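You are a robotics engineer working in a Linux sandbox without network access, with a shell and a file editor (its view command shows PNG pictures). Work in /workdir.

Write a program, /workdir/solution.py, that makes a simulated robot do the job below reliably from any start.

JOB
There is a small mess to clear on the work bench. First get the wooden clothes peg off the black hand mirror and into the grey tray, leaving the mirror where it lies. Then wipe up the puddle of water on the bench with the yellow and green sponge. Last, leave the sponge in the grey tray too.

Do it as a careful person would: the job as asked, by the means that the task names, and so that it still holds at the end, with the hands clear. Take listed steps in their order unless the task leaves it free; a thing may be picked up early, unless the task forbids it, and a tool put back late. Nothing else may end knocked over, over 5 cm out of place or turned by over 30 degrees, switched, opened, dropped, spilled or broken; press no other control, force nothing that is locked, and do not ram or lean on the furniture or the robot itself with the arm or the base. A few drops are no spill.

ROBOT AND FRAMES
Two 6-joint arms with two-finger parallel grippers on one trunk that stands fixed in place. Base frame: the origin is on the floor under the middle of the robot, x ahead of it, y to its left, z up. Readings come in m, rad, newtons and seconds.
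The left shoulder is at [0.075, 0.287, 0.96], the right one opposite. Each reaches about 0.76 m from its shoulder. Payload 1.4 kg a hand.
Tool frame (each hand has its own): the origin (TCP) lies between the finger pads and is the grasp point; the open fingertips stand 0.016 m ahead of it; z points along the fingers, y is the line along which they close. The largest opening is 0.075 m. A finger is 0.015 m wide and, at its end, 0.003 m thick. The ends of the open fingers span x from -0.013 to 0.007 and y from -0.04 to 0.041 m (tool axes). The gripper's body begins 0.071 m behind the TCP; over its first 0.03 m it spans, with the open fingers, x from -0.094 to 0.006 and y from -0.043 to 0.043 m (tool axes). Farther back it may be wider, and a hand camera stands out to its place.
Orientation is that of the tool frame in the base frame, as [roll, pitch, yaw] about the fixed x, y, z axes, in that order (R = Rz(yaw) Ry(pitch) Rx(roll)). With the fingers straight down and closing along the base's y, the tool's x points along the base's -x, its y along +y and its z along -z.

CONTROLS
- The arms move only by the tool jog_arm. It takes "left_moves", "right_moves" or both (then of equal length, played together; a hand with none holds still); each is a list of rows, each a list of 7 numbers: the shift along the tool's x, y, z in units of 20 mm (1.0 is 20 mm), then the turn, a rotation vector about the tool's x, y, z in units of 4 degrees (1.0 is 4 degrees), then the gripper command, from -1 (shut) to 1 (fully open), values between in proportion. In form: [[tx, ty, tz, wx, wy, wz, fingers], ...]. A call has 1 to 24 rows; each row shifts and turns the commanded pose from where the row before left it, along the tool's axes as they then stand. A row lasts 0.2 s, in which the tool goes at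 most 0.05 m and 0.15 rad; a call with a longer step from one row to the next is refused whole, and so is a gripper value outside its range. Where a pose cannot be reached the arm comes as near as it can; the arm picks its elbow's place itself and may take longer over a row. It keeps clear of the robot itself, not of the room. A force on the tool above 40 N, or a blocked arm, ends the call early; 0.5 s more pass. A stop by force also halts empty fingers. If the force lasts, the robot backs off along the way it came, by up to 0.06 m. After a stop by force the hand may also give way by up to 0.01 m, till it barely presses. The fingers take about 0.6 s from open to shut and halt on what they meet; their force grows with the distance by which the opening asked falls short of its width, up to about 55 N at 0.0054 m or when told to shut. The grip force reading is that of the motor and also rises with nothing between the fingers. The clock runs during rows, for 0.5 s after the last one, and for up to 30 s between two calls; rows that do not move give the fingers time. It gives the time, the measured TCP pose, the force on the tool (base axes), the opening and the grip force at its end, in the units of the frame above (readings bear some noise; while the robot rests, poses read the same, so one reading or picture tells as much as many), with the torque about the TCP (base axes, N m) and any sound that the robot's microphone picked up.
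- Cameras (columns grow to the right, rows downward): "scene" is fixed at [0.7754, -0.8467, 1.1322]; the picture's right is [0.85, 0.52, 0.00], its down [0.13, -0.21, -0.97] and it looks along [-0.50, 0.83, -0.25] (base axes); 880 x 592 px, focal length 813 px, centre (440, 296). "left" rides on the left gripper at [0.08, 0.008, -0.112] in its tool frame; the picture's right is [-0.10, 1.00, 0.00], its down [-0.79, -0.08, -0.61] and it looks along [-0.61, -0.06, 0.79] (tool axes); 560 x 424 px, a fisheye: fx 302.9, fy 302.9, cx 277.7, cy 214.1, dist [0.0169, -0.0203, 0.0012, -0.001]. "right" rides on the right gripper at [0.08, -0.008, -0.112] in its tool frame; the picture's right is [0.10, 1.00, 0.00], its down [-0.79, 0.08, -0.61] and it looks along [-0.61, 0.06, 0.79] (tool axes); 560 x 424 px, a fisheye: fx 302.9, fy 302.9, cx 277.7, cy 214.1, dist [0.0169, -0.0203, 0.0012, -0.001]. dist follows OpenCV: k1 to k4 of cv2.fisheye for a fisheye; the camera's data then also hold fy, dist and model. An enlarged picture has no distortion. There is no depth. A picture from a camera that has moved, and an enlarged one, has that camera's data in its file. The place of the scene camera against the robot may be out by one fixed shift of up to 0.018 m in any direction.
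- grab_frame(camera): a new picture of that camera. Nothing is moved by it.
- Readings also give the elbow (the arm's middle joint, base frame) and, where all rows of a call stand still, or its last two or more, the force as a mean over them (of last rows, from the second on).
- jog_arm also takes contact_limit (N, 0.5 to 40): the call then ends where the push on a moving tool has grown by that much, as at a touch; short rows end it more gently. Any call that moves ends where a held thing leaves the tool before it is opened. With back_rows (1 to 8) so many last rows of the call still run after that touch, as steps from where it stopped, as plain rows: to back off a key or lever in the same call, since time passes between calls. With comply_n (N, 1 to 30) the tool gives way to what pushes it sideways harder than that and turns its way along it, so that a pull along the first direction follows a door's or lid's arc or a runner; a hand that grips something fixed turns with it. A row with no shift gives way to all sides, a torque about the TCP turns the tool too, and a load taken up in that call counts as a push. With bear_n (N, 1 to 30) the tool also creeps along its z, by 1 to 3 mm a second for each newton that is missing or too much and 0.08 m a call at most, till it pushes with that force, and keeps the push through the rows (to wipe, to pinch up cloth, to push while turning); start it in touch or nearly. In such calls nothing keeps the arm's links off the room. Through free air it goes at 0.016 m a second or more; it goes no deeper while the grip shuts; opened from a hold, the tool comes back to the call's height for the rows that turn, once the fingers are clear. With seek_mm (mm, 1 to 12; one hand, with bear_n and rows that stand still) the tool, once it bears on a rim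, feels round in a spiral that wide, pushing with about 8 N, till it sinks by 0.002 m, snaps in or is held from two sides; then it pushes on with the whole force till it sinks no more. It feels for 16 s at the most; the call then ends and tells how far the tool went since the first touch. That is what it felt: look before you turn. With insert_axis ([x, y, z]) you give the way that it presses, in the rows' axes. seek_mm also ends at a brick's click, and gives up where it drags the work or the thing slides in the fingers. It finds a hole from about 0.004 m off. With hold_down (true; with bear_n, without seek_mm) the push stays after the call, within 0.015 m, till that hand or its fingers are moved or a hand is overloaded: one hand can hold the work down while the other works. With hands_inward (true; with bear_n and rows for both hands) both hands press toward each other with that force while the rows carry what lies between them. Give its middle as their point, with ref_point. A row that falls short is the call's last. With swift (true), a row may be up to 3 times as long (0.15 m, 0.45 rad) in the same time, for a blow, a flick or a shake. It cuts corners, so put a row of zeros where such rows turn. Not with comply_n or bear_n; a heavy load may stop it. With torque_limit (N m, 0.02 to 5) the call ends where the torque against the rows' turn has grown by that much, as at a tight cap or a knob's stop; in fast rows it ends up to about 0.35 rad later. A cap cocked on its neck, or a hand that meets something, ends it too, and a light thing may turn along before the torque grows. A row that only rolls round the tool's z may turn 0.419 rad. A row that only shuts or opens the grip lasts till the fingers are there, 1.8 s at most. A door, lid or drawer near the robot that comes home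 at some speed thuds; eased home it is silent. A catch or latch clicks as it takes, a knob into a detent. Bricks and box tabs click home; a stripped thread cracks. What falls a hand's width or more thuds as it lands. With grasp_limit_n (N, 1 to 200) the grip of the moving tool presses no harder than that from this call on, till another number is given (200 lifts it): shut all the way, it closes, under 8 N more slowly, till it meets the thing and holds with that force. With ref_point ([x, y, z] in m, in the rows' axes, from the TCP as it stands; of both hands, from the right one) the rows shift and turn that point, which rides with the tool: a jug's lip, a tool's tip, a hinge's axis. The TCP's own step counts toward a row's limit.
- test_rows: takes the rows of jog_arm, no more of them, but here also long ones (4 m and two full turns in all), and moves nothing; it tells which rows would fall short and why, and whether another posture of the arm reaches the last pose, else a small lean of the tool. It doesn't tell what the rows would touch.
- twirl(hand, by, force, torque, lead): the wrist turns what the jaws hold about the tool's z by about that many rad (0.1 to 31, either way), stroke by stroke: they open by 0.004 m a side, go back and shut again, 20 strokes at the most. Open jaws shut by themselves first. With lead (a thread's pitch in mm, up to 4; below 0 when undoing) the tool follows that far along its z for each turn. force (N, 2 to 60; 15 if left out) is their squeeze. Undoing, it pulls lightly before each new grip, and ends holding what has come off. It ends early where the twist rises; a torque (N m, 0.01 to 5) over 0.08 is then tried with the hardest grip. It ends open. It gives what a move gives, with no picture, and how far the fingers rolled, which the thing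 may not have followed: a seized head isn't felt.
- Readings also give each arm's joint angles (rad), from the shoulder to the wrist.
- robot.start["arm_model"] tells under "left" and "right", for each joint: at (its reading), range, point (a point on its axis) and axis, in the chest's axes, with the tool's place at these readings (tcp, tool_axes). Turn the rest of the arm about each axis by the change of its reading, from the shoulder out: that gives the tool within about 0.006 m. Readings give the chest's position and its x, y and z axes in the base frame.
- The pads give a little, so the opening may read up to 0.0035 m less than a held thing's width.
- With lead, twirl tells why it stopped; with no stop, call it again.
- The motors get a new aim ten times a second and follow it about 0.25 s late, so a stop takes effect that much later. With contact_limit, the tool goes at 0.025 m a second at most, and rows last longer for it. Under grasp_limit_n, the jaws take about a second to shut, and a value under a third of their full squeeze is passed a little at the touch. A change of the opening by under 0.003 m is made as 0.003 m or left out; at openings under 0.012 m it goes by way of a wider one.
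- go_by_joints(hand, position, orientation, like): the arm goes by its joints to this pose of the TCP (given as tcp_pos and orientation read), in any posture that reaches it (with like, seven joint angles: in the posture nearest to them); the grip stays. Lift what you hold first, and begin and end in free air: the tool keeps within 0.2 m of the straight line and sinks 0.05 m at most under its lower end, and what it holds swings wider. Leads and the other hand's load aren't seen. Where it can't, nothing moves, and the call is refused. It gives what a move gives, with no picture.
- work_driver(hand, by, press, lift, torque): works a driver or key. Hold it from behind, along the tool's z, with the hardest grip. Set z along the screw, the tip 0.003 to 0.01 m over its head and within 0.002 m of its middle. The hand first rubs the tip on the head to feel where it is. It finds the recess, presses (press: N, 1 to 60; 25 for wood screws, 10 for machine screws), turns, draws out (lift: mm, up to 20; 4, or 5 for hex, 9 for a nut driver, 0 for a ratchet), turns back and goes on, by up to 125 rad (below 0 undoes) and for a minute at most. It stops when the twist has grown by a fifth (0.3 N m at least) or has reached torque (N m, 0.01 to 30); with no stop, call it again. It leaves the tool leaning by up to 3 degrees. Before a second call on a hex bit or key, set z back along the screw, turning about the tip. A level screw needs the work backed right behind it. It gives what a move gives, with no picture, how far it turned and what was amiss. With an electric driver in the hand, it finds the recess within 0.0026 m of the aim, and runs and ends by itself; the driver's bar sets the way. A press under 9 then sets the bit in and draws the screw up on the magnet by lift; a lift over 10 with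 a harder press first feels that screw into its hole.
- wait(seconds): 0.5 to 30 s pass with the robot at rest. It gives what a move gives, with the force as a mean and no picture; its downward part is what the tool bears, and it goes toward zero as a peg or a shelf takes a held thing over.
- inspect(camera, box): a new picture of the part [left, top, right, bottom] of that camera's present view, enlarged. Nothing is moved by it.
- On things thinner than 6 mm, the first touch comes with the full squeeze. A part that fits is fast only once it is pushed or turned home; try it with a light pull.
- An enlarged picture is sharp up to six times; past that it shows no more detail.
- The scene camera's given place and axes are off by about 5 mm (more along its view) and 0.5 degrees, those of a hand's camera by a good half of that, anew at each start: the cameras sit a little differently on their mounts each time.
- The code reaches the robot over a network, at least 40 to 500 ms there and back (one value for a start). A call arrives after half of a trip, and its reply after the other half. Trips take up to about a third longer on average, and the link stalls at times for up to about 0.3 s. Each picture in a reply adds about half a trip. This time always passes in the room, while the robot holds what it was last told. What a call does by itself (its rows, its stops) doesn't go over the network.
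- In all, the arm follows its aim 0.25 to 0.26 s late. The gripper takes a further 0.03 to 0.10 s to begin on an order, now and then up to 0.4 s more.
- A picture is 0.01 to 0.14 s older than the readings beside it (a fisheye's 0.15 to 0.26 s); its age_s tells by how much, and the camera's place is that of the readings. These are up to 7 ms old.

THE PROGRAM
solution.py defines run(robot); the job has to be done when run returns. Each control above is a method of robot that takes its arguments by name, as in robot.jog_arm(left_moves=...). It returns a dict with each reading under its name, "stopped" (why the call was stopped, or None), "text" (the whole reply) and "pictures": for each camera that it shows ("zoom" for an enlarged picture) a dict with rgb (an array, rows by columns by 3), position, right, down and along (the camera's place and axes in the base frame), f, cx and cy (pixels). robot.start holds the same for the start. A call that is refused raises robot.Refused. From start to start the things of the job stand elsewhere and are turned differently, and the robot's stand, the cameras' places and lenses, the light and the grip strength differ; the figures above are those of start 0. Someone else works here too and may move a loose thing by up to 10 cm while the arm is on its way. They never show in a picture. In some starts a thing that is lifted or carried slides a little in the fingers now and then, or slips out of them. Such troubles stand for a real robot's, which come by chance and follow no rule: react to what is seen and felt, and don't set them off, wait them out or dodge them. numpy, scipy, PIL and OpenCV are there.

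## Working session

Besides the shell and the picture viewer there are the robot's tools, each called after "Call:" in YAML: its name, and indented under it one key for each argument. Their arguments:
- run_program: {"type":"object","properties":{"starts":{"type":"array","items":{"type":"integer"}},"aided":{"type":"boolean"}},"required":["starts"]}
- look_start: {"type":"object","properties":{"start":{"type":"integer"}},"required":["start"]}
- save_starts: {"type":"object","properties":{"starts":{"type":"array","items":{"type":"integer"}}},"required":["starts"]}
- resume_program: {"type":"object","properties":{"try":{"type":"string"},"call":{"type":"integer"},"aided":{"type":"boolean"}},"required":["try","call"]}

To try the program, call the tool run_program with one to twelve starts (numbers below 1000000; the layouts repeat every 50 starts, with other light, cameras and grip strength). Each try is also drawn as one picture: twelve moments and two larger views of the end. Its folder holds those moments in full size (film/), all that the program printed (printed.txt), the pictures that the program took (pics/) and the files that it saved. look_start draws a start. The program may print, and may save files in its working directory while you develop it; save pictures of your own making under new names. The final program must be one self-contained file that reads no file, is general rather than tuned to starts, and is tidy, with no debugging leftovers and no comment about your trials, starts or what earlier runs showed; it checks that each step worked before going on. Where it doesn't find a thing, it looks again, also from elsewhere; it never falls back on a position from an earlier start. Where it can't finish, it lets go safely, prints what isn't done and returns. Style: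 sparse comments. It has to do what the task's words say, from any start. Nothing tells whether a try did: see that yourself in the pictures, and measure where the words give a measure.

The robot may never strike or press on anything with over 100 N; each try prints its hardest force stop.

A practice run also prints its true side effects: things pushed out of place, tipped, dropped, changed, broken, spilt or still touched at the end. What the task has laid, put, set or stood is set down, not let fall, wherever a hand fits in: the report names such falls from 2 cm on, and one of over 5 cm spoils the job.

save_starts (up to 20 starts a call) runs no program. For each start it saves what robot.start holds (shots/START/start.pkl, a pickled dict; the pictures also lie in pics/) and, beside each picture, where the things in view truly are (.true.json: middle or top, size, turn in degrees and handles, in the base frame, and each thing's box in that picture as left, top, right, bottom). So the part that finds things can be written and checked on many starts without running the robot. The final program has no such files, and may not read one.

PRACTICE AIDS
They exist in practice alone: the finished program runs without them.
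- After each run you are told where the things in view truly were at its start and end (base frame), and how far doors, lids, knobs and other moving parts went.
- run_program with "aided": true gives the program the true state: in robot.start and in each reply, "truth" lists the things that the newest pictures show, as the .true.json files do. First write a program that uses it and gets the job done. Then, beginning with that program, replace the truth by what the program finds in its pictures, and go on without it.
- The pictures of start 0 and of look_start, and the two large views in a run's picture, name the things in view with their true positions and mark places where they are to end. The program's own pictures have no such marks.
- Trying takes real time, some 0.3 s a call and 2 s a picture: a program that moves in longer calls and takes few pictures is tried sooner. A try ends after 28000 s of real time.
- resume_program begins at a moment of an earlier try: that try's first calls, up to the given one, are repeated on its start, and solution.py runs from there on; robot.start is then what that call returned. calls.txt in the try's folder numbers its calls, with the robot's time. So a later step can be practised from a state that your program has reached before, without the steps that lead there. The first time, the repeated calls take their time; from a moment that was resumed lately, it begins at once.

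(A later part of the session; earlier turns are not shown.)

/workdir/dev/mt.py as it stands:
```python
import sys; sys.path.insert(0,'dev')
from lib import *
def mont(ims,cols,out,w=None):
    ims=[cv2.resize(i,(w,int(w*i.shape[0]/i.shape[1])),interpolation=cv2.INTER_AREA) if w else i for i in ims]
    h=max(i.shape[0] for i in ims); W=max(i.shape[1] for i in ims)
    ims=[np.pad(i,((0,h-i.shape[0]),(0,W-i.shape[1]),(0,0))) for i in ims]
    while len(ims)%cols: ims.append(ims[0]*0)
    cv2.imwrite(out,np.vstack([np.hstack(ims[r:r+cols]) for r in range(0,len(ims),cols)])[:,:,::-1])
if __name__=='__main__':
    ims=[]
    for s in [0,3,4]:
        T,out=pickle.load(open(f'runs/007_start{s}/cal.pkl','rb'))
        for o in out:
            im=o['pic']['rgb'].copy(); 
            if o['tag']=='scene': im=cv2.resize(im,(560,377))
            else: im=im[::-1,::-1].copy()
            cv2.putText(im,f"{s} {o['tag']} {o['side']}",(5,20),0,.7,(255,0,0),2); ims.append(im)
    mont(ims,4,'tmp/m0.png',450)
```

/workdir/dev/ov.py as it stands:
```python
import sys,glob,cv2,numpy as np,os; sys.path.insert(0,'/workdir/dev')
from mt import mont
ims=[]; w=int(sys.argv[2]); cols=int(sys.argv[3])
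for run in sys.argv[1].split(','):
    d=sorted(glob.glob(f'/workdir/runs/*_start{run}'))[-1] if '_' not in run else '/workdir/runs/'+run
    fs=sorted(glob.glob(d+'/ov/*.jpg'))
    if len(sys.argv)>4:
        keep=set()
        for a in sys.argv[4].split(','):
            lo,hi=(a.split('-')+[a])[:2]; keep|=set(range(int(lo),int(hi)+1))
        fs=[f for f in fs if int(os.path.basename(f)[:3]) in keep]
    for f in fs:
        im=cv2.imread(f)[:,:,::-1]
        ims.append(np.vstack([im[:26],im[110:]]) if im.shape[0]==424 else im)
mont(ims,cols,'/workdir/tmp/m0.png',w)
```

```bash
cd /workdir; cat dev/lg.sh; bash dev/lg.sh 017_start53 20 80
```

```text
# usage: lg.sh RUN t0 t1
case $1 in *_*) d=/workdir/runs/$1;; *) d=$(ls -d /workdir/runs/*_start$1 | tail -1);; esac
awk -v a=$2 -v b=$3 '$1>=a && $1<=b' $d/log.txt | sed -E 's/ +/ /g; s/\[ /[/g; s/ \]/]/g; s/0\.([0-9]{3})/.\1/g; s/([0-9])\.( |\])/\1\2/g' | if [ "$4" = s ]; then sed -E 's/ peg \[.*//; s/ tcp \[[^]]*\]//'; elif [ "$4" = p ]; then sed -E 's/ sp \[[^]]*\]//; s/ tcp \[[^]]*\]//'; else cat; fi
 24 move r 13 [.329 -0.12 1.07] err [-1 -0.4 -0.3] 0.3 gap .0749 0.1N D .418 # 12
 24 look 3 r f1.0 t0.9 m0.9 s0.9 p0.9 fix [-1 1 2] [2.7 -0 -3.8] tcp [.328 -.119 1.071] sp [0.65 0.08 3.034] peg [.511 -.102 1.612]
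 29 move r 10 [.311 -.361 1.074] err [1.4 -2.5 1.9] 1.7 gap .0749 0.0N D .399 # 15
 29 look 4 r f0.9 t0.9 m0.9 s0.9 p0.9 fix [-1 -1 3] [2.7 -0.2 -3.8] tcp [.312 -.361 1.075] sp [.648 .082 3.042] peg [0.51 -.101 1.601]
 29 plan sponge 10.7 left pitch 45 back .000 wipe False kind drag [.603 .142 3.042]
 29 plan sponge 7.9 left pitch 28 back .000 wipe True kind tray [.558 .257 .023]
 29 survey water 1019 [.493 .097] [.062 .084] bottle [.434 .337] mount [array([-4.249, .596, -.441]), array([-3.902, .868, -1.439])]
 29 TAKE peg # 16
 29 plan peg 13.1 right pitch 18 back .000 wipe False kind bench [.444 0.01 1.571]
 29 PARK left # 16
 38 move r 15 [.496 -.114 .875] err [-3.1 0.7 -3.3] 2.1 gap .0749 0.2N D .480 # 18
 38 look 5 r f0.8 t0.8 m0.9 p0.9 fix [5 -7 0] [1.3 0.8 -4.5] tcp [.503 -.119 .874] sp [.647 .082 3.042] peg [.509 -.101 1.561]
 44 move r 1 [.509 -0.11 0.85] err [-0.2 1 1.9] 0.3 gap .0360 0.0N D .473 # 22
 44 look 6 r f0.8 m0.9 s0.8 p0.9 fix [6 -7 -0] [1.1 1.1 -4.4] tcp [0.51 -0.11 0.85] sp [.648 .083 3.031] peg [.509 -.101 1.554]
 47 move r 1 [.509 -.106 0.83] err [0.1 -0.2 0] 0.3 gap .0360 0.0N D .468 # 25
 47 look 7 r m0.9 s0.8 p0.9 fix [6 -6 -0] [0.8 1.1 -4.4] tcp [0.51 -.105 .829] sp [.647 .083 3.029] peg [.509 -.102 1.556]
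 56 move r 1 [.507 -.112 .851] err [-0.1 -0 2.6] 0.4 gap .0355 0.0N D .469 # 31
 59 move r 1 [.494 -.116 .886] err [-0.1 0.8 0.3] 0.5 gap .0355 0.0N D .468 # 33
 59 PRINT the fingers didn't close on the peg; looking again
 59 RECOVER # 33
 59 PARK left # 33
 59 PARK right # 33
 65 move r 15 [.313 -.362 1.072] err [-2.2 3.7 1.8] 1.8 gap .0355 0.0N D .400 # 35
 71 move l 12 [0.33 .099 1.069] err [-0.1 -3.2 -1.4] 0.7 gap .0749 0.0N D .432 # 38
 71 look 8 l f0.8 t1.0 m0.8 s0.9 p0.9 fix [2 2 -7] [-0.6 -1.1 2] tcp [.332 .101 1.063] sp [.649 .085 3.032] peg [.508 -0.1 1.586]
 77 move l 12 [.309 .384 1.068] err [-2.4 1.7 5.1] 0.1 gap .0749 0.0N D .391 # 41
 77 look 9 l f0.8 t0.9 m0.9 s0.9 p0.9 fix [-0 4 -2] [-1.3 -1.7 2] tcp [.309 .384 1.069] sp [.649 .084 3.039] peg [.509 -.099 1.602]
 77 TAKE peg # 42
 77 plan peg 14.7 right pitch -10 back .000 wipe False kind bench [.445 .029 -1.309]
 77 PARK left # 42
```

```bash
cd /workdir; cat src/d_plan.py
```

```text
# ---------------------------------------------------------------- planning

# tip: fingertips above the thing's underside; depth: place of contact beyond the TCP;
# descent: stations on the way down, with their tolerance along, across and up in mm.
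Hold = namedtuple("Hold", "opening tip depth force gaps pitches backs easy_pitch easy_roll descent")
HOLDS = {
    "peg": Hold(0.036, 0.0012, 0.013, 15, (0.006, 0.019), (-10, 0, 10, 18, 26, 34, 42), (0.0,), 12, 5,
                [(1, (8, 3, 4)), (0, (7, 3, 1.6))]),
    "sponge": Hold(OPEN, 0.0105, 0.0, 10, (0.015, 0.068), (-10, 0, 10, 20, 28, 35, 42), (0.0, 0.014), 22, 3,
                   [(1.3, (6, 2, 5)), (0.95, (6, 1.3, 3)), (0.5, (6, 2, 4)), (0, (7, 3, 3))]),
}
Grip = namedtuple("Grip", "name side pitch back")
IMPOSSIBLE = 100
RELAY = 4
CARRY = 0.042
SQUEEZED = 0.045
DRAG_GAP = 0.036
HEADINGS = rad(np.arange(-180, 180, 15))


def grip_pose(grip, poses, floor, roll=0.0):
    """The tool's pose when it grips a thing that lies at these poses."""
    hold, width = HOLDS[grip.name], SLABS[grip.name][0].width
    height = (hold.tip + 0.016 * np.cos(grip.pitch) + 0.004 * np.abs(np.sin(grip.pitch))
              + 0.2 * width * np.abs(np.sin(roll)))
    back = grip.back + hold.depth * np.sin(grip.pitch)
    aside = 0.013 * np.sin(roll)[..., None] * flat(poses[..., 2] + np.pi / 2)
    p = at_height(poses, floor + height) - back * flat(poses[..., 2]) - aside
    return p, attitude(poses[..., 2], grip.pitch, roll)


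def load_points(grip):
    """The underside of the held thing, in the tool frame."""
    p, R = grip_pose(grip, np.zeros(3), 0.0)
    slab = SLABS[grip.name][0]
    return (at_height(slab.outline(slab.width / 2)[0], 0.0) - p) @ R


def outward(side, p):
    offset = (p - arm_base(side)) * (1, 1, 0)
    return offset / norm(offset)[..., None]


def raised(side, p, rise):
    """Higher up, and nearer the shoulder to stay within reach."""
    return p + rise * (UP - 0.4 * outward(side, p))


def way_out(side, p, R):
    """The step up per unit of height that keeps open fingers beside what lies between them."""
    along = np.cross(UP, R[..., 0])
    along = np.cross(along / norm(along)[..., None], UP)
    return UP - 0.7 * along * dot(along, outward(side, p))[..., None]


def entry(grip, p, R, share=1.0):
    """Where the open fingers stand just above the thing."""
    rise = SLABS[grip.name][0].height - HOLDS[grip.name].tip + 0.008
    return p + share * rise * way_out(grip.side, p, R)


def bottle_gap(world, centres, radii):
    off, z = norm(centres[..., :2] - world.bottle), centres[..., 2] - BENCH
    gaps = [np.hypot(np.maximum(off - r, 0), np.maximum(np.maximum(foot - z, z - top), 0))
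            + 0.3 * np.minimum(off - r, 0) * (z < top) for r, foot, top in BOTTLE]
    return (np.minimum(*gaps) - radii).min(-1)


def low_gaps(world, centres, radii, skip):
    """How far each sphere stays from the flat things on the bench."""
    gaps = np.full(centres.shape[:-1], 1.0)
    low = centres[..., 2] - radii < BENCH + 0.07
    points, nearest = centres[low], gaps[low]
    for name in set(SLABS) & world.known - set(skip):
        across = world.distance(name, points)
        if name == "tray":
            across = np.abs(across + TRAY_WALL / 2) - TRAY_WALL / 2
        top = world.floor(name, world[name]) + SLABS[name][0].height
        nearest = np.minimum(nearest, np.maximum(across, points[:, 2] - top))
    gaps[low] = nearest
    return gaps - radii


def beyond(amount):
    """A cost that marks a limit as broken and keeps growing past it."""
    return np.where(amount > 0, IMPOSSIBLE * (1 + 50 * amount), 0)


def arm_strain(world, side, p, R):
    arm = posture(side, *world.reading(side, p, R))
    slack = np.minimum(arm.joints - LIMITS[:, 0], LIMITS[:, 1] - arm.joints).min(-1)
    return (3 * ramp(arm.stretch, 0.485, FULL_STRETCH) ** 2 + beyond(arm.stretch - FULL_STRETCH)
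            + 2 * ramp(slack, 0.25, 0.04) ** 2 + beyond((0.04 - slack) / 10))


def room_strain(world, side, p, R, gap, skip):
    centres, radii = arm_balls(p, R, posture(side, p, R), gap)
    gaps = low_gaps(world, centres, radii, skip)
    tips = gaps[..., :2].min(-1)
    rest = np.minimum(gaps, centres[..., 2] - radii - BENCH - TRAY_FLOOR)[..., 2:].min(-1)
    cost = (2 * ramp(tips, 0.012, 0) ** 2 + 15 * ramp(tips, -0.001, -0.01)
            + 3 * ramp(rest, 0.018, 0) ** 2 + beyond(-rest))
    if world.bottle_spot is not None:
        tall = bottle_gap(world, centres, radii)
        cost = cost + 8 * ramp(tall, 0.055, 0.012) ** 2 + beyond(0.012 - tall)
    return cost


def strain(world, grip, R, places, gap=None):
    """The cost of the worst of these tool positions."""
    cost = np.max([arm_strain(world, grip.side, p, R) for p in places], 0)
    ok, gap = cost < IMPOSSIBLE, gap or HOLDS[grip.name].opening
    if ok.any():
        cost[ok] += np.max([room_strain(world, grip.side, p[ok], R[ok], gap, [grip.name]) for p in places], 0)
    return cost


def rest_strain(world, grip, poses, gap=None):
    p, R = grip_pose(grip, poses, world.floor(grip.name, poses))
    return strain(world, grip, R, [p, raised(grip.side, p, CARRY + 0.01)], gap)


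def grip_cost(grip):
    lean = np.degrees(grip.pitch) - HOLDS[grip.name].easy_pitch
    return (lean / (12 if lean > 0 else 25)) ** 2 + 60 * grip.back


def distrust(world, grip):
    """The cost of trying again what has just failed, or something much like it."""
    return sum(4 * ramp(abs(grip.pitch - g.pitch), 0.5, 0) for g in world.failed if g[:2] == grip[:2])


def pick_options(world, grip):
    """The cheapest way to take the thing where it lies: cost, its pose by heading, roll."""
    turn, roll = grid([0, np.pi], rad([-12, -8, -4, 0, 4, 8, 12])).T
    poses = world[grip.name] + vec(0.0, 0.0, turn)
    p, R = grip_pose(grip, poses, world.floor(grip.name, poses), roll)
    above = entry(grip, p, R)
    cost = strain(world, grip, R, [p, above, raised(grip.side, above, 0.03)])
    cost += (roll / rad(HOLDS[grip.name].easy_roll)) ** 2
    best = cost.argmin()
    return cost[best], poses[best], roll[best]


def free_room(world, points, names):
    """How near these outlines (..., k, 2) come to the named things and the bottle."""
    gaps = [world.distance(name, points) for name in names if name in world.known]
    return np.min(gaps + [norm(points - world.bottle) - BOTTLE[0][0]], 0).min(-1)


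def tray_spots(world, name):
    local = grid(np.arange(-0.1, 0.101, 0.0125), np.arange(-0.075, 0.076, 0.0125))
    places = to_world(world["tray"], local)
    poses = np.vstack([vec(*places.T, world["tray"][2] + h) for h in HEADINGS])
    points = to_world(poses, SLABS[name][0].outline(0.02)[0])
    wall = -world.distance("tray", points).max(-1) - TRAY_WALL
    others = set(LOOSE) - {name}
    room = free_room(world, points, others)
    for other in others & world.known:
        room = np.minimum(room, norm(poses[:, :2] - world[other][:2]) - 0.035)
    cost = (3 * ramp(wall, 0.02, 0.002) ** 2 + 3 * ramp(room, 0.03, 0.008) ** 2
            + 3 * ramp(to_local(world["front"], poses)[:, 0], 0.08, 0.02)
            + 4 * norm(poses[:, :2] - world["tray"][:2]))
    if name == "peg" and world.sponge_spot is not None:
        kept = SPONGE.distance(to_local(world.sponge_spot, points)).min(-1)
        cost += 4 * ramp(kept, 0.035, 0.012) ** 2 + 30 * ramp(kept, 0.012, -0.03)
    keep = (wall > 0.002) & (room > 0.008) & (norm(poses[:, :2] - world.bottle) > 0.04)
    return poses[keep], cost[keep]


def marks_cost(marks, name, poses):
    """The cost of laying the thing on or near these marked points of the bench."""
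    if not len(marks):
        return np.zeros(len(poses))
    points = to_world(poses, np.vstack([SLABS[name][0].outline(0.02)[0], [0, 0]]))
    room = cKDTree(marks).query(points, distance_upper_bound=0.04)[0].min(-1)
    return 3 * ramp(room, 0.03, 0.01) ** 2 + IMPOSSIBLE * (room < 0.01)


def bench_cost(world, name, poses):
    points = to_world(poses, SLABS[name][0].outline(0.02)[0])
    room = np.minimum(free_room(world, points, set(SLABS) - {name}),
                      to_local(world["front"], points)[..., 0].min(-1) - 0.012)
    return 4 * ramp(room, 0.035, 0.012) ** 2 + beyond(0.012 - room) + marks_cost(world.clutter, name, poses)


def bench_spots(world, name):
    places = grid(world["front"][0] + np.arange(0.04, 0.29, 0.015),
                  np.arange(world["mirror"][1] - 0.15, world["tray"][1], 0.02))
    poses = np.vstack([vec(*places.T, h) for h in HEADINGS])
    cost = bench_cost(world, name, poses)
    return poses[cost < IMPOSSIBLE], cost[cost < IMPOSSIBLE]


def strokes(water, margin, heading, course, bias):
    """A path for the sponge's middle, from beside the water to and fro across it, and its outermost poses."""
    frame = np.array([0.0, 0.0, heading + course])
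    local = to_local(frame, water)
    half = np.roll([SPONGE.length, SPONGE.width], int(abs(np.sin(course)) > 0.5)) / 2
    extent = np.ptp(local, axis=0) / 2
    spread = np.maximum(extent + margin + 0.003 - half, (0.028, 0.005))
    middle = local.min(0) + extent + bias * (spread + half - extent - margin - (0.003, 0))
    lanes = np.linspace(-1, 1, int(np.ceil(2 * spread[1] / half[1])) + 1)
    turns = [(end * (-1) ** i, lane) for i, lane in enumerate([*lanes, *lanes[::-1]]) for end in (-1, 1)]
    path = middle + spread * np.array(turns)
    path[0, 0] = min(path[0, 0], local[:, 0].min() - half[0] - 0.003)
    keys = np.vstack([path[0], middle + spread * grid((-1, 1), (-1, 1))])
    return [vec(*to_world(frame, points).T, heading) for points in (path, keys)]


def wipe_options(world):
    """Paths that cover the water, their costs, and their outermost poses."""
    kinds = grid(HEADINGS, rad([0, 90, 180, 270]), (-1, 0, 1), (-1, 0, 1))
    margin = 0.022 if world.wipes else 0.012
    paths, keys = zip(*(strokes(world.water, margin, *kind[:2], kind[2:]) for kind in kinds))
    keys = np.array(keys)
    points = to_world(keys, SPONGE.outline(0.012)[0])
    room = free_room(world, points, ("tray", "mirror", "peg")).min(-1)
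    front = to_local(world["front"], points)[..., 0].min((1, 2))
    cost = (4 * ramp(room, 0.025, 0.003) ** 2 + 20 * ramp(room, 0.003, -0.012) + beyond(-0.012 - room)
            + 2 * ramp(front, 0.01, -0.03) + 2 * np.abs(kinds[:, 2:]).sum(1))
    keep = np.flatnonzero(cost < min(cost.min() + 15, IMPOSSIBLE))
    return [paths[i] for i in keep], cost[keep], keys[keep]


def best_wipe(world, grip, options):
    paths, cost, keys = options
    if not paths:
        return IMPOSSIBLE, None
    cost = cost + rest_strain(world, grip, keys, SQUEEZED).max(1)
    return cost.min(), paths[cost.argmin()]


def detour(world, side, a, b):
    """The cost of carrying a thing from a to b if the arm has to swing past the bottle."""
    base = arm_base(side)[:2]
    ray = world.bottle - base
    frame = np.r_[base, np.arctan2(ray[1], ray[0])]
    a, b = to_local(frame, a), to_local(frame, b)
    reach = np.maximum(norm(a), norm(b)) - norm(ray)
    return 9 * (a[..., 1] * b[..., 1] < 0) * ramp(reach, -0.09, -0.03)


def best_spot(world, grip, spots, source):
    poses, cost = spots
    if not len(poses):
        return IMPOSSIBLE, None
    cost = cost + rest_strain(world, grip, poses) + detour(world, grip.side, source, poses)
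    return cost.min(), poses[cost.argmin()]


def drag_poses(grip, pose, spots):
    """Tool poses with both fingertips on the sponge's top, before and after it slides to the spots."""
    pull = at_height(spots - pose, 0.0)
    touch = at_height(pose, BENCH + SPONGE.height) - 0.01 * pull / norm(pull)[..., None]
    ahead, turn = outward(grip.side, touch), spots[..., 2] - pose[2]
    heading = np.arctan2(ahead[..., 1], ahead[..., 0])
    attitudes = [attitude(heading + share * turn, grip.pitch) for share in (-0.4, 0.6)]
    return [(point - R @ FINGERTIPS.mean(0), R) for point, R in zip((touch, touch + pull), attitudes)]


def drag_plans(world, onward):
    """Ways to slide the sponge to where it is easier to grip; `onward` gives the cost from there."""
    pose, shifts = world["sponge"], np.arange(-0.075, 0.08, 0.015)
    moves = grid(shifts, shifts, rad(np.arange(-45, 46, 15)))
    moves = moves[np.abs(norm(moves[:, :2]) - 0.048) < 0.035]
    passed = to_world(pose + np.multiply.outer((0, 0.33, 0.67), moves), SPONGE.outline(0.02)[0])
    room = free_room(world, passed, ("tray", "mirror", "peg"))
    spots = pose + moves
    cost = (bench_cost(world, "sponge", spots) + marks_cost(world.water, "sponge", spots)
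            + beyond(np.minimum(room[0], 0.006) - room.min(0)) + 8 * norm(moves * (1, 1, 0.06)))
    spots, cost = spots[cost < IMPOSSIBLE], cost[cost < IMPOSSIBLE]
    if not len(spots):
        return
    cost += onward(spots)
    for side, pitch in product(SIGN, rad([20, 33, 45])):
        grip = Grip("sponge", side, pitch, 0.0)
        total = cost + np.max([strain(world, grip, R, [p, raised(side, p, 0.035)], DRAG_GAP)
                               for p, R in drag_poses(grip, pose, spots)], 0)
        yield Plan(total.min() + distrust(world, grip), "drag", grip, False, spots[total.argmin()])


# The kinds are "tray", "bench" and "drag". With `wipe`, the water comes before the spot.
Plan = namedtuple("Plan", "cost kind grip wipe spot")


def plan(world, name, relays, held=None):
    """The best grip and what to do with it, looking ahead to one change of grip."""
    hold, relay = HOLDS[name], RELAY * (1 + relays)
    grips = [Grip(name, side, rad(pitch), back) for side, pitch, back in product(SIGN, hold.pitches, hold.backs)]
    first = {held: 0} if held else {g: pick_options(world, g)[0] + grip_cost(g) + distrust(world, g) for g in grips}
    first = {g: cost for g, cost in first.items() if cost < IMPOSSIBLE}
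    wet = name == "sponge" and len(world.water) > 0
    source = world.water.mean(0) if wet else world[name]
    spots, wipes = tray_spots(world, name), wet and wipe_options(world)
    stow = {g: best_spot(world, g, spots, source) for g in grips}
    wipe = {g: best_wipe(world, g, wipes)[0] + grip_cost(g) / 2 if wet else 0 for g in grips}
    least = min(stow[g][0] + grip_cost(g) for g in grips)
    finish = {g: wipe[g] + min(stow[g][0], least + relay + 4) for g in grips}

    def onward(poses, rest):
        either = np.stack([poses, poses + (0, 0, np.pi)])
        costs = [rest_strain(world, g, either).min(0) + grip_cost(g) + rest[g]
                 for g in grips if rest[g] < IMPOSSIBLE]
        return np.min(costs + [np.full(len(poses), IMPOSSIBLE)], 0)

    plans = [Plan(IMPOSSIBLE, *[None] * 4)]
    plans += [Plan(cost + wipe[g] + stow[g][0], "tray", g, wet, stow[g][1]) for g, cost in first.items()]
    if name == "sponge" and not held:
        plans += [p._replace(cost=p.cost + relay / 2) for p in drag_plans(world, partial(onward, rest=finish))]
    poses, room = bench_spots(world, name)
    if first and len(poses) and min(p.cost for p in plans) > min(first.values()) + least + relay:
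        ways = [(False, marks_cost(world.water, name, poses) + onward(poses, finish))]
        if wet:
            ways.append((True, 2 + onward(poses, {g: stow[g][0] for g in grips})))
        for g, cost in first.items():
            cost = cost + relay + room + rest_strain(world, g, poses) + detour(world, g.side, world[name], poses)
            plans += [Plan((cost + rest).min() + wiped * wipe[g], "bench", g, wiped, poses[(cost + rest).argmin()])
                      for wiped, rest in ways]
    best = min(plans, key=lambda p: p.cost)
    return best if best.kind else None


def sponge_spot(world):
    """Where the sponge will go in the tray, so that the peg can leave it room."""
    world = deepcopy(world)
    for relays in range(4):
        best = plan(world, "sponge", relays)
        if best is None or best.kind == "tray":
            return best and best.spot
        world.set("sponge", best.spot)
        if best.wipe:
            world.water = world.water[:0]


def passage_cost(world, side, p, R, gap, grip, other):
    """The cost of passing through these poses. A load is best low and over the bench."""
    centres, radii = arm_balls(p, R, posture(side, p, R), gap)
    apart = cKDTree(other[0]).query(centres[:, ::2], distance_upper_bound=0.16)[0]
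    apart = np.min(apart - radii[::2] - 0.04, -1).clip(-1, 1)
    cost = (5 * ramp(apart, 0.07, 0.01) ** 2 + beyond(0.01 - apart) + 20 * ramp(p[:, 0], 0.26, 0.2)
            + room_strain(world, side, p, R, gap, [grip.name] if grip else []))
    centres, radii = centres[:, :2], radii[:2]
    if grip:
        centres, radii = p[:, None] + load_points(grip) @ np.swapaxes(R, -1, -2), np.zeros(1)
        tall = bottle_gap(world, centres, radii)
        inside = np.maximum(to_local(world["front"], p)[:, 0], -world.distance("tray", p))
        cost += (8 * ramp(tall, 0.045, 0.008) ** 2 + beyond(0.008 - tall) + 15 * ramp(inside, 0.05, -0.03)
                 + 12 * np.maximum(centres[..., 2].min(-1) - BENCH - CARRY, 0))
    low = low_gaps(world, centres, radii, [grip.name] if grip else [])
    low = np.minimum(low, centres[..., 2] - BENCH - 0.01).min(-1)
    return cost + 6 * ramp(low, 0.022 if grip else 0.04, 0.004) ** 2 + beyond(0.002 - low)


def cheapest_path(cost, start, goal):
    """Flat indices of the cheapest path between two nodes of a lattice of costs."""
    index = np.arange(cost.size).reshape(cost.shape)
    a, b = (np.concatenate([np.delete(index, end, axis).ravel() for axis in range(cost.ndim)])
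            for end in (0, -1))
    graph = coo_matrix((cost.flat[a] + cost.flat[b] + 1, (a, b)), (cost.size, cost.size))
    before = dijkstra(graph, False, goal, True)[1]
    path = [start]
    while path[-1] != goal:
        path.append(before[path[-1]])
    return path


def route(world, side, start, goal, gap, grip, other):
    """Tool poses from start to goal, bent round what is in the way."""
    first, last = (posture(side, *world.reading(side, *pose)).joints for pose in (start, goal))
    steps = 1 + int(max(norm(goal[0] - start[0]) / 0.025, np.abs(last - first).max() / 0.15))

    def poses(nodes):
        along, out, up, yaw, pitch = nodes.T[..., None]
        p, R = world.true(side, *tool_pose(side, first + along / steps * (last - first)))
        p[:, 2:] = start[0][2] + along / steps * (goal[0][2] - start[0][2])
        ahead = outward(side, p)
        return (p + 0.025 * (out * ahead + up * UP),
                turned(0.25 * pitch * np.cross(ahead, UP)) @ turned(0.25 * yaw * UP) @ R)

    def costs(nodes):
        p, R = poses(nodes)
        cost = arm_strain(world, side, p, R) + np.abs(nodes) @ (0, 0.02, 0.02, 0.05, 0.3)
        ok = (cost < IMPOSSIBLE) | ~nodes[:, 1:].any(1)
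        cost[ok] += passage_cost(world, side, p[ok], R[ok], gap, grip, other)
        return np.where(ok, cost, 20 * cost)

    path = grid(np.arange(steps + 1.0), [0], [0], [0], [0])
    cost = costs(path)
    if (cost > np.linspace(cost[0], cost[-1], steps + 1) + 0.3).any():
        axes = np.arange(steps + 1.0), np.arange(-8, 4), np.arange(10), np.arange(-6, 7), (0, 1)
        nodes = grid(*axes)
        ends = np.flatnonzero(~nodes[:, 1:].any(1))[[0, -1]]
        path = nodes[cheapest_path(costs(nodes).reshape([len(a) for a in axes]), *ends)]
        cost = costs(path)
        for _ in range(12):
            smooth = (path[:-2] + 2 * path[1:-1] + path[2:]) / 4
            fine = costs(smooth) < cost[1:-1] + 0.4
            path[1:-1][fine] = smooth[fine]
    if cost.max() > max(IMPOSSIBLE, cost[0] + 10, cost[-1] + 10):
        raise Trouble("no clear way for the arm")
    return list(zip(*poses(path)))[1:-1] + [goal]
```

```bash
cd /workdir; ls; ls runs/017_start53 runs/017_start53/*|head -60; cat runs/017_start53/calls.txt | sed -n 20,36p | cut -c1-330; cat solution.py | head -120
```

```text
dev
pics
runs
shots
solution.py
src
start0
tmp
runs/017_start53/calls.txt
runs/017_start53/film.png
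runs/017_start53/log.txt
runs/017_start53/printed.txt
runs/017_start53/solution.py

runs/017_start53:
calls.txt
film
film.png
log.txt
looks
ov
pics
printed.txt
solution.py

runs/017_start53/film:
00_0s.png
01_17s.png
02_42s.png
03_58s.png
04_84s.png
05_103s.png
06_133s.png
07_158s.png
08_199s.png
09_238s.png
10_298s.png
11_340s.png

runs/017_start53/looks:
001.pkl
002.pkl
003.pkl
004.pkl
005.pkl
006.pkl
007.pkl
008.pkl
009.pkl
010.pkl
011.pkl
012.pkl
013.pkl
014.pkl
015.pkl
016.pkl
017.pkl
018.pkl
019.pkl
020.pkl
021.pkl
022.pkl
023.pkl
024.pkl
025.pkl
026.pkl
027.pkl
028.pkl
20 40.3 s jog_arm
21 42.2 s jog_arm
22 43.5 s wait
23 43.9 s grab_frame
24 45.9 s jog_arm
25 47.2 s wait
26 47.6 s grab_frame
27 49.9 s jog_arm
28 51.3 s wait
29 52.8 s jog_arm
30 54.4 s jog_arm
31 55.8 s wait
32 57.9 s jog_arm
33 59.3 s wait
34 63.6 s jog_arm
35 64.9 s wait
36 66.5 s jog_arm
import sys
sys.path.insert(0,"/workdir/dev")
from dbg import run
```

```bash
cd /workdir; cat dev/dbg.py; cat runs/017_start53/printed.txt; python3 dev/ov.py 53 560 2 5-8
```

```text
"""development wrapper: logs to log.txt, saves overlays"""
import sys,time,traceback,pickle,os; sys.path.insert(0,'/workdir/dev')
import core; from core import *
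np.set_printoptions(precision=3,suppress=True,linewidth=200)
def overlay(w,view,seen=None):
    im=view.rgb.copy(); im[view.hidden>0]=im[view.hidden>0]*.8+(0,0,35); im=im.clip(0,255).astype(np.uint8)
    for name in w.known:
        P,_=w.edge_points(view,name,w[name]); P=P[np.isfinite(P[:,2])]
        for u in view.pixels(P): cv2.circle(im,(int(u[0]),int(u[1])),1,(255,0,255) if seen is None or name in seen else (0,255,255),-1)
    if len(w.water):
        for u in view.pixels(at_height(w.water[::(9 if len(w.water)>200 else 1)],BENCH)): cv2.circle(im,(int(u[0]),int(u[1])),0,(0,0,255),-1)
    return im[::-1,::-1,::-1].copy()
def run(robot):
    LOG=open('log.txt','w',buffering=1); S=dict(n=0,clock=0,truth={},calls=0,pics=[]); L=lambda *a: print('%5.0f'%S['clock'],*a,file=LOG); os.makedirs('ov',exist_ok=True); summary=[]
    class Proxy:
        Refused=robot.Refused; start=robot.start
        def __getattr__(s,k):
            def f(**kw):
                r=getattr(robot,k)(**kw); S['clock']=r.get('clock',S['clock']); S['calls']+=1
                if k in('grab_frame','inspect'): S['pics'].append(r['pictures'])
                S['reply']={a:b for a,b in r.items() if a not in('pictures','text')}
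                for t in r.get('truth',[]) or []: S['truth'][t['name']]=t
                if r.get('stopped'): L('STOPPED',S['calls'],r['stopped'],r['text'][:300].replace('\n',' '))
                return r
            return f
    def wrapm(name,post=None,pre=None):
        f=getattr(Job,name); f=getattr(f,'orig',f)
        def g(self,*a,**k):
            if pre: pre(self,*a,**k)
            r=f(self,*a,**k)
            if post: post(self,r,*a,**k)
            return r
        g.orig=f; setattr(Job,name,g)
    def plook(j,v,hand):
        S['n']+=1; im=overlay(j.world,v,v.seen); cv2.putText(im,f"{S['n']} {hand.side} t{S['clock']:.0f}",(5,20),0,.7,(0,255,255),2); cv2.imwrite(f"ov/{S['n']:03d}.jpg",im)
        w=j.world; L(' look',S['n'],hand.side[0],' '.join(f'{n[0]}{v.fits[n]:.1f}' for n in MODELS if n in v.seen),'fix',np.round(w[hand.side][:3]*1000),np.round(np.degrees(w[hand.side][3:]),1),'tcp',j.pose(hand)[0],'sp',w['sponge'],'peg',w['peg'])
    def snap(j):
        hands={}
        for sd,h in j.hands.items(): hands[sd]={k:deepcopy(v) for k,v in vars(h).items() if k!='open_views'}
        return dict(world=deepcopy(vars(j.world)),hands=hands,spill=j.spill,clock=S['clock'])
    def prelook(j,hand): S['before']=snap(j)
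    def postlook(j,v,hand):
        plook(j,v,hand); pic=dict(S['pics'][-1][hand.side]); S['pics'].clear(); pic['rgb']=cv2.imencode('.png',np.asarray(pic['rgb'],np.uint8))[1]
        os.makedirs('looks',exist_ok=True); pickle.dump(dict(side=hand.side,pic=pic,before=S['before'],after=snap(j),fits=v.fits,reply=S['reply']),open(f"looks/{S['n']:03d}.pkl",'wb'))
    wrapm('look',postlook,prelook)
    fo=getattr(World.observe,'orig',World.observe)
    def obs(w,view,held):
        old={n:w[n] for n in w.known}; r=fo(w,view,held)
        for n in r:
            if n in old and n!='front' and (norm((w[n]-old[n])[:2])>.022 or abs(w[n][2]-old[n][2])>.25) and S['n']>3: L('MOVED',n,np.round((w[n]-old[n])*(1000,1000,57.3)))
        return r
    obs.orig=fo; World.observe=obs
    def pfollow(j,r,hand,poses,step):
        p,R=j.pose(hand); L('   move',hand.side[0],len(poses),p,'err',np.round((p-poses[-1][0])*1000,1),'%.1f'%np.degrees(norm(turn_of(R@poses[-1][1].T))),'gap %.4f %.1fN'%(hand.gap,hand.force),'D %.3f'%posture(hand.side,hand.p,hand.R).stretch,'#',S['calls'])
    wrapm('follow',pfollow)
    for n in ('take','drag','put','wipe','recover','inspect_result','park'):
        wrapm(n,None,lambda j,*a,n=n:L(n.upper(),*[getattr(x,'side',x) for x in a[:2] if not isinstance(x,Plan)],'#',S['calls']))
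    wrapm('survey',lambda j,r:L('survey water',len(j.world.water),j.world.water.mean(0),np.ptp(j.world.water,axis=0),'bottle',j.world.bottle,'mount',[h.mount_error*1000 for h in j.hands.values()]))
    wrapm('check_water',lambda j,r,h:L('WATER',len(j.world.water),'share %.2f'%r))
    def patch(name,post):
        f=getattr(core,name); f=getattr(f,'orig',f)
        def g(*a,**k):
            r=f(*a,**k); post(r,*a,**k); return r
        g.orig=f; setattr(core,name,g)
    patch('plan',lambda P,w,name,relays,held=None:L('  plan',name,'held' if held else '',P and '%.1f %s pitch %.0f back %.3f wipe %s kind %s %s'%(P.cost,P.grip.side,np.degrees(P.grip.pitch),P.grip.back,P.wipe,P.kind,P.spot)))
    def pw(r,maps,area,*a):
        wet=np.nan_to_num(wetness(maps),nan=.3).reshape(CELL_ROWS,-1); a=np.nan_to_num(maps[1]).reshape(CELL_ROWS,-1)
        i0,j0=((area.min(0)-CELLS[0])/CELL).astype(int); i1,j1=((area.max(0)-CELLS[0])/CELL).astype(int)
        cv2.imwrite(f"ov/{S['n']:03d}w.jpg",cv2.resize(np.hstack([wet[i0:i1,j0:j1][::-1,::-1]*255,(128+a[i0:i1,j0:j1][::-1,::-1]*2500).clip(0,255)]).astype(np.uint8),None,fx=4,fy=4,interpolation=cv2.INTER_NEAREST))
    patch('water_left',pw)
    core.print=lambda *a:(L('PRINT',*a),print(*[str(x)[:110] for x in a]))
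    try: core.run(Proxy())
    except Exception: L(traceback.format_exc()); print(traceback.format_exc()[-500:])
    L('END calls',S['calls'],'looks',S['n'])
the fingers didn't close on the peg; looking again
Done: peg and sponge are in the tray, and the bench is dry.
```

View /workdir/tmp/m0.png

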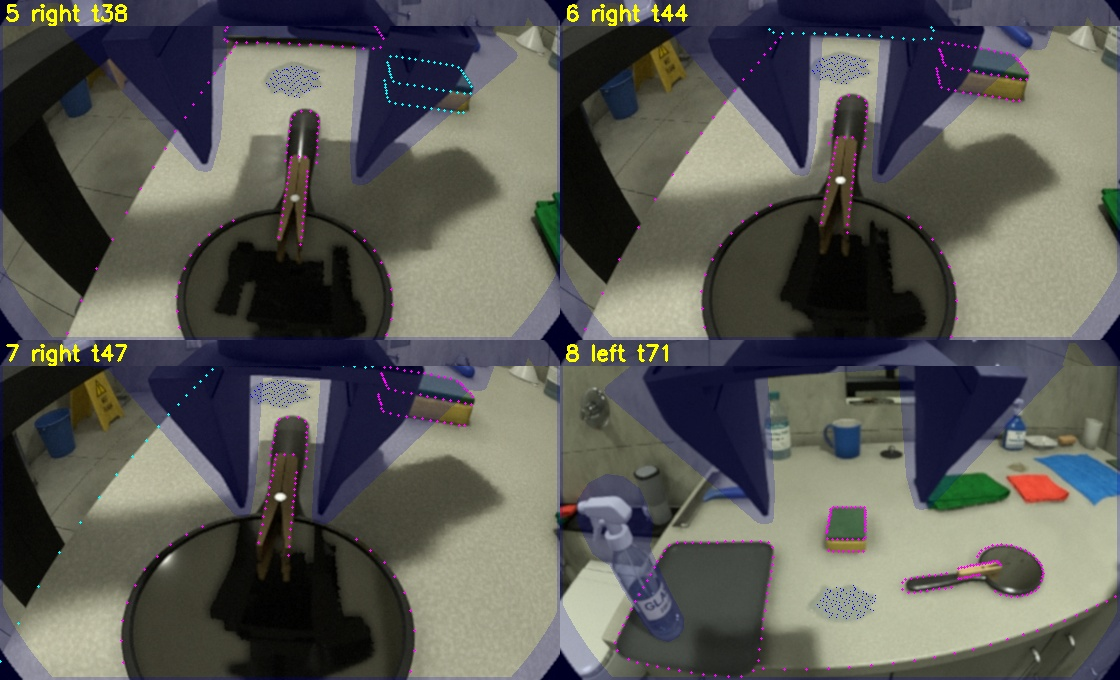

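```bash
cd /workdir; bash dev/lg.sh 017_start53 77 135 ; sed -n 1,220p src/a_geom.py
```

```text
 77 move l 12 [.309 .384 1.068] err [-2.4 1.7 5.1] 0.1 gap .0749 0.0N D .391 # 41
 77 look 9 l f0.8 t0.9 m0.9 s0.9 p0.9 fix [-0 4 -2] [-1.3 -1.7 2] tcp [.309 .384 1.069] sp [.649 .084 3.039] peg [.509 -.099 1.602]
 77 TAKE peg # 42
 77 plan peg 14.7 right pitch -10 back .000 wipe False kind bench [.445 .029 -1.309]
 77 PARK left # 42
 87 move r 18 [.502 -.108 0.88] err [4.5 3.3 1.8] 1.5 gap .0744 0.2N D .461 # 45
 87 look 10 r f0.7 m0.9 p0.9 fix [12 8 4] [1.1 -0.1 -4.6] tcp [.505 -.101 .881] sp [.649 .084 3.039] peg [.508 -.099 1.557]
 94 move r 1 [.509 -.106 .852] err [0.3 0.3 1.7] 0.5 gap .0358 0.1N D .450 # 49
 94 look 11 r f0.6 m0.8 p0.9 fix [11 7 4] [1 -0 -4.5] tcp [.508 -.106 .851] sp [.649 .084 3.039] peg [.508 -.101 1.546]
 98 move r 1 [.507 -.104 .832] err [-0.8 0.2 -0.1] 0.3 gap .0358 0.1N D .446 # 52
 98 look 12 r f0.6 m0.8 p0.9 fix [12 7 3] [1 -0.1 -4.6] tcp [.508 -.104 .831] sp [.649 .084 3.039] peg [.508 -0.1 1.546]
 106 move r 1 [.498 -.109 0.86] err [0.3 -1.3 -0.6] 0.5 gap .0132 16.0N D .442 # 57
 106 plan peg held 12.2 right pitch -10 back .000 wipe False kind bench [.445 -.032 1.833]
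 106 PUT right [.445 -.032 1.833] # 57
 119 move r 24 [.422 -.052 .859] err [-8 -12.4 -1.1] 0.8 gap .0132 16.1N D .469 # 60
 122 move r 1 [.429 -0.04 .859] err [-1.2 -0.5 -0.4] 0.2 gap .0132 15.4N D .485 # 62
 122 look 13 r f0.7 m0.8 s0.9 fix [5 -0 1] [1.3 -0.6 -4.3] tcp [.429 -.034 .858] sp [.648 .089 3.043] peg [.429 -0.04 1.832]
 125 move r 1 [.436 -.036 .843] err [-0.3 -0.8 0.1] 0.4 gap .0132 15.6N D .485 # 65
 129 move r 1 [.444 -.029 .821] err [0 0 5] 0.6 gap .0132 15.8N D .488 # 67
 131 move r 1 [.444 -.029 .821] err [0.1 0.9 5.1] 0.6 gap .0132 15.6N D .490 # 69
"""Put the peg into the tray, wipe up the puddle, leave the sponge in the tray.

The arm's readings are only roughly true, so each picture of a hand camera is
matched against the outlines of the things on the bench. That places the things
and corrects the hand's pose together. What one arm can't finish it sets down
on a free spot for a better grip.
"""
from collections import namedtuple
from contextlib import suppress
from copy import deepcopy
from functools import partial
from itertools import product

import cv2
import numpy as np
from scipy.ndimage import map_coordinates
from scipy.sparse import coo_matrix
from scipy.sparse.csgraph import dijkstra
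from scipy.spatial import cKDTree
from scipy.spatial.transform import Rotation, Slerp

BENCH = 0.80
OPEN = 0.075
UP = np.array([0.0, 0.0, 1.0])
SIGN = {"left": 1, "right": -1}
OTHER = {"left": "right", "right": "left"}
WORK_AREA = ((0.26, 0.76), (-0.46, 0.50))
rad = np.radians


class Trouble(Exception):
    """A step didn't work; the bench has to be looked at again."""


# ---------------------------------------------------------------- geometry

def vec(*parts):
    return np.stack(np.broadcast_arrays(*parts), -1)


def dot(a, b):
    return (a * b).sum(-1)


def norm(a):
    return np.sqrt(dot(a, a))


def ramp(value, zero, one):
    return np.clip((value - zero) / (one - zero), 0, 1)


def wrap(angle, period=2 * np.pi):
    return (angle + period / 2) % period - period / 2


def grid(*axes):
    return vec(*np.meshgrid(*axes, indexing="ij")).reshape(-1, len(axes))


def turned(rotvec):
    return Rotation.from_rotvec(rotvec).as_matrix()


def turn_of(matrix):
    return Rotation.from_matrix(matrix).as_rotvec()


def flat(angle):
    return vec(np.cos(angle), np.sin(angle), 0.0)


def mix(a, b, angle):
    return np.cos(angle)[..., None] * a + np.sin(angle)[..., None] * b


def attitude(yaw, pitch, roll=0.0):
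    """Tool axes: the camera looks along yaw, the fingers lean ahead and to the left."""
    yaw, pitch, roll = np.broadcast_arrays(yaw, pitch, roll)
    ahead, left = flat(yaw), flat(yaw + np.pi / 2)
    down = mix(-UP, ahead, pitch)
    return vec(-mix(ahead, UP, pitch), mix(left, -down, roll), mix(down, left, roll))


def to_world(pose, points):
    """Points (k, 2) of a thing at poses (..., 3) of x, y, yaw."""
    x, y, yaw = (pose[..., i, None] for i in range(3))
    c, s = np.cos(yaw), np.sin(yaw)
    return vec(x + c * points[:, 0] - s * points[:, 1], y + s * points[:, 0] + c * points[:, 1])


def to_local(pose, points):
    dx, dy = points[..., 0] - pose[0], points[..., 1] - pose[1]
    c, s = np.cos(pose[2]), np.sin(pose[2])
    return vec(c * dx + s * dy, c * dy - s * dx)


def at_height(points, z):
    return vec(points[..., 0], points[..., 1], z)


class Slab:
    """A rounded rectangle with a height, in the frame of its thing."""

    def __init__(self, length, width, radius, height, shift=0.0):
        self.length, self.width, self.radius, self.height = length, width, radius, height
        self.middle = np.array([shift, 0.0])
        self.core = np.array([length, width]) / 2 - radius

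    def distance(self, local):
        d = np.abs(local - self.middle) - self.core
        return norm(np.maximum(d, 0)) + np.minimum(d.max(-1), 0) - self.radius

    def outline(self, step):
        """Evenly spaced points with their outward normals."""
        quarter = np.repeat(np.arange(5), 7)[:29]
        angle = (quarter + np.tile(np.linspace(0, 1, 7), 5)[:29]) * np.pi / 2
        corner = np.sign(flat((quarter + 0.5) * np.pi / 2)[:, :2]) * self.core
        points = self.middle + corner + self.radius * flat(angle)[:, :2]
        run = np.r_[0, np.cumsum(norm(np.diff(points, axis=0)))]
        count = 2 * int(run[-1] / step / 2)
        at = (np.arange(count) + 0.5) * run[-1] / count
        return (vec(*(np.interp(at, run, c) for c in points.T)),
                flat(np.interp(at, run, angle))[:, :2])


TRAY = Slab(0.252, 0.202, 0.025, 0.016)
TRAY_FLOOR, TRAY_WALL = 0.004, 0.014
DISC = Slab(0.115, 0.115, 0.0575, 0.012, 0.06)
HANDLE = Slab(0.125, 0.024, 0.012, 0.012, -0.055)
SPONGE = Slab(0.093, 0.063, 0.008, 0.032)
PEG = Slab(0.071, 0.012, 0.002, 0.012)  # 10 by 14 mm across, and it may lie either way
SLABS = {"tray": [TRAY], "mirror": [DISC, HANDLE], "sponge": [SPONGE], "peg": [PEG]}
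BOTTLE = ((0.025, 0.0, 0.165), (0.040, 0.155, 0.210))  # radius, foot, top


# ---------------------------------------------------------------- arm model

UPPER, FORE, KINK, WRIST = 0.264, np.hypot(0.245, 0.06), np.arctan2(0.06, 0.245), 0.074
TOOL = np.array([0.044, 0.0, 0.1664])
LIMITS = np.array([[-2.58, 3.0], [-1.535, 2.059], [0.035, 3.054],
                   [-1.535, 1.535], [0.035, 3.106], [-2.059, 2.059]])
FULL_STRETCH = 0.509
Posture = namedtuple("Posture", "joints stretch shoulder elbow wrist motor")


def arm_base(side):
    return np.array([0.06, 0.3 * SIGN[side], 0.96])


def posture(side, p, R):
    sign, x, z = SIGN[side], R[..., 0], R[..., 2]
    hub = p - R @ TOOL
    offset = hub - arm_base(side)
    swing = np.arctan2(offset[..., 1], offset[..., 0])
    out = flat(swing)
    dip = np.arctan2(dot(z, out), z[..., 2]) % (2 * np.pi)
    shoulder = arm_base(side) + 0.02 * out
    wrist = hub - WRIST * mix(UP, out, dip)
    r, h = dot(wrist - shoulder, out), (wrist - shoulder)[..., 2]
    stretch = np.hypot(r, h)
    bend = np.arccos(np.clip((stretch ** 2 - UPPER ** 2 - FORE ** 2) / (2 * UPPER * FORE), -1, 1))
    lift = np.arctan2(r, h) - np.arctan2(FORE * np.sin(bend), UPPER + FORE * np.cos(bend))
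    hinge = mix(out, -UP, dip)
    tilt = np.arcsin(np.clip(dot(z, flat(swing + np.pi / 2)), -1, 1))
    roll = np.arctan2(dot(np.cross(hinge, x), z), dot(hinge, x))
    joints = vec(-sign * swing, lift, bend + KINK, dip - lift - bend - KINK,
                 np.pi / 2 + sign * tilt, -sign * roll)
    return Posture(joints, stretch, shoulder, shoulder + UPPER * mix(UP, out, lift),
                   wrist, hub - 0.06 * hinge)


def tool_pose(side, joints):
    sign = SIGN[side]
    swing, lift, bend, nod, tilt, roll = np.moveaxis(joints, -1, 0)
    out, dip = flat(-sign * swing), lift + bend + nod
    hub = (arm_base(side) + 0.02 * out + UPPER * mix(UP, out, lift)
           + FORE * mix(UP, out, lift + bend - KINK) + WRIST * mix(UP, out, dip))
    z = mix(mix(UP, out, dip), np.cross(UP, out), sign * (tilt - np.pi / 2))
    hinge = mix(out, -UP, dip)
    x = mix(hinge, np.cross(z, hinge), -sign * roll)
    R = vec(x, np.cross(z, x), z)
    return hub + R @ TOOL, R


def error_slopes(side, joints):
    """How the tool shifts and turns with offsets of the joints, of the hand in its axes and of the arm."""
    p, R = tool_pose(side, joints + 1e-5 * np.eye(7, 6))
    by_joints = np.c_[p[:6] - p[6], turn_of(R[:6] @ R[6].T)].T / 1e-5
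    return np.c_[by_joints, np.eye(6, 3) @ R[6], np.eye(6)]


def joint_play(arm):
    """How far friction keeps each moving joint behind its command; the shoulder's grows with its load."""
    lever = norm((arm.motor - arm.shoulder)[..., :2]).clip(0.25)
    return vec(0.0037, 0.034 * lever - 0.004, 0.0053, 0.0042, 0.0065, 0.0054)


def hand_balls(gap):
    """Spheres (x, y, z, radius) in the tool frame; the first two are the fingertips."""
    g = gap / 2
    pairs = [(-0.002, g + 0.003, 0.010, 0.006), (-0.008, g + 0.008, -0.025, 0.017),
             (-0.015, g + 0.018, -0.062, 0.026), (-0.068, g + 0.018, -0.068, 0.026),
             (-0.015, 0.025, -0.090, 0.028), (-0.072, 0.025, -0.090, 0.028)]
    single = [(-0.044, 0, -0.125, 0.036), (-0.044, 0, -0.166, 0.038),
              (0.030, 0, -0.135, 0.016), (0.084, 0, -0.118, 0.020)]
    return np.array([(x, s * y, z, r) for x, y, z, r in pairs for s in (1, -1)] + single)


def arm_balls(p, R, arm, gap):
    """Centres (..., k, 3) and radii (k) of spheres round the hand and the arm."""
    hand = hand_balls(gap)
    links = [arm.motor, arm.wrist]
    links += [arm.wrist + t * (arm.elbow - arm.wrist) for t in (0.2, 0.4, 0.6, 0.8, 1.0)]
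    links += [arm.elbow + t * (arm.shoulder - arm.elbow) for t in (0.25, 0.5)]
    centres = p[..., None, :] + hand[:, :3] @ np.swapaxes(R, -1, -2)
    return (np.concatenate([centres, np.stack(links, -2)], -2),
            np.r_[hand[:, 3], np.full(len(links), 0.04)])
```

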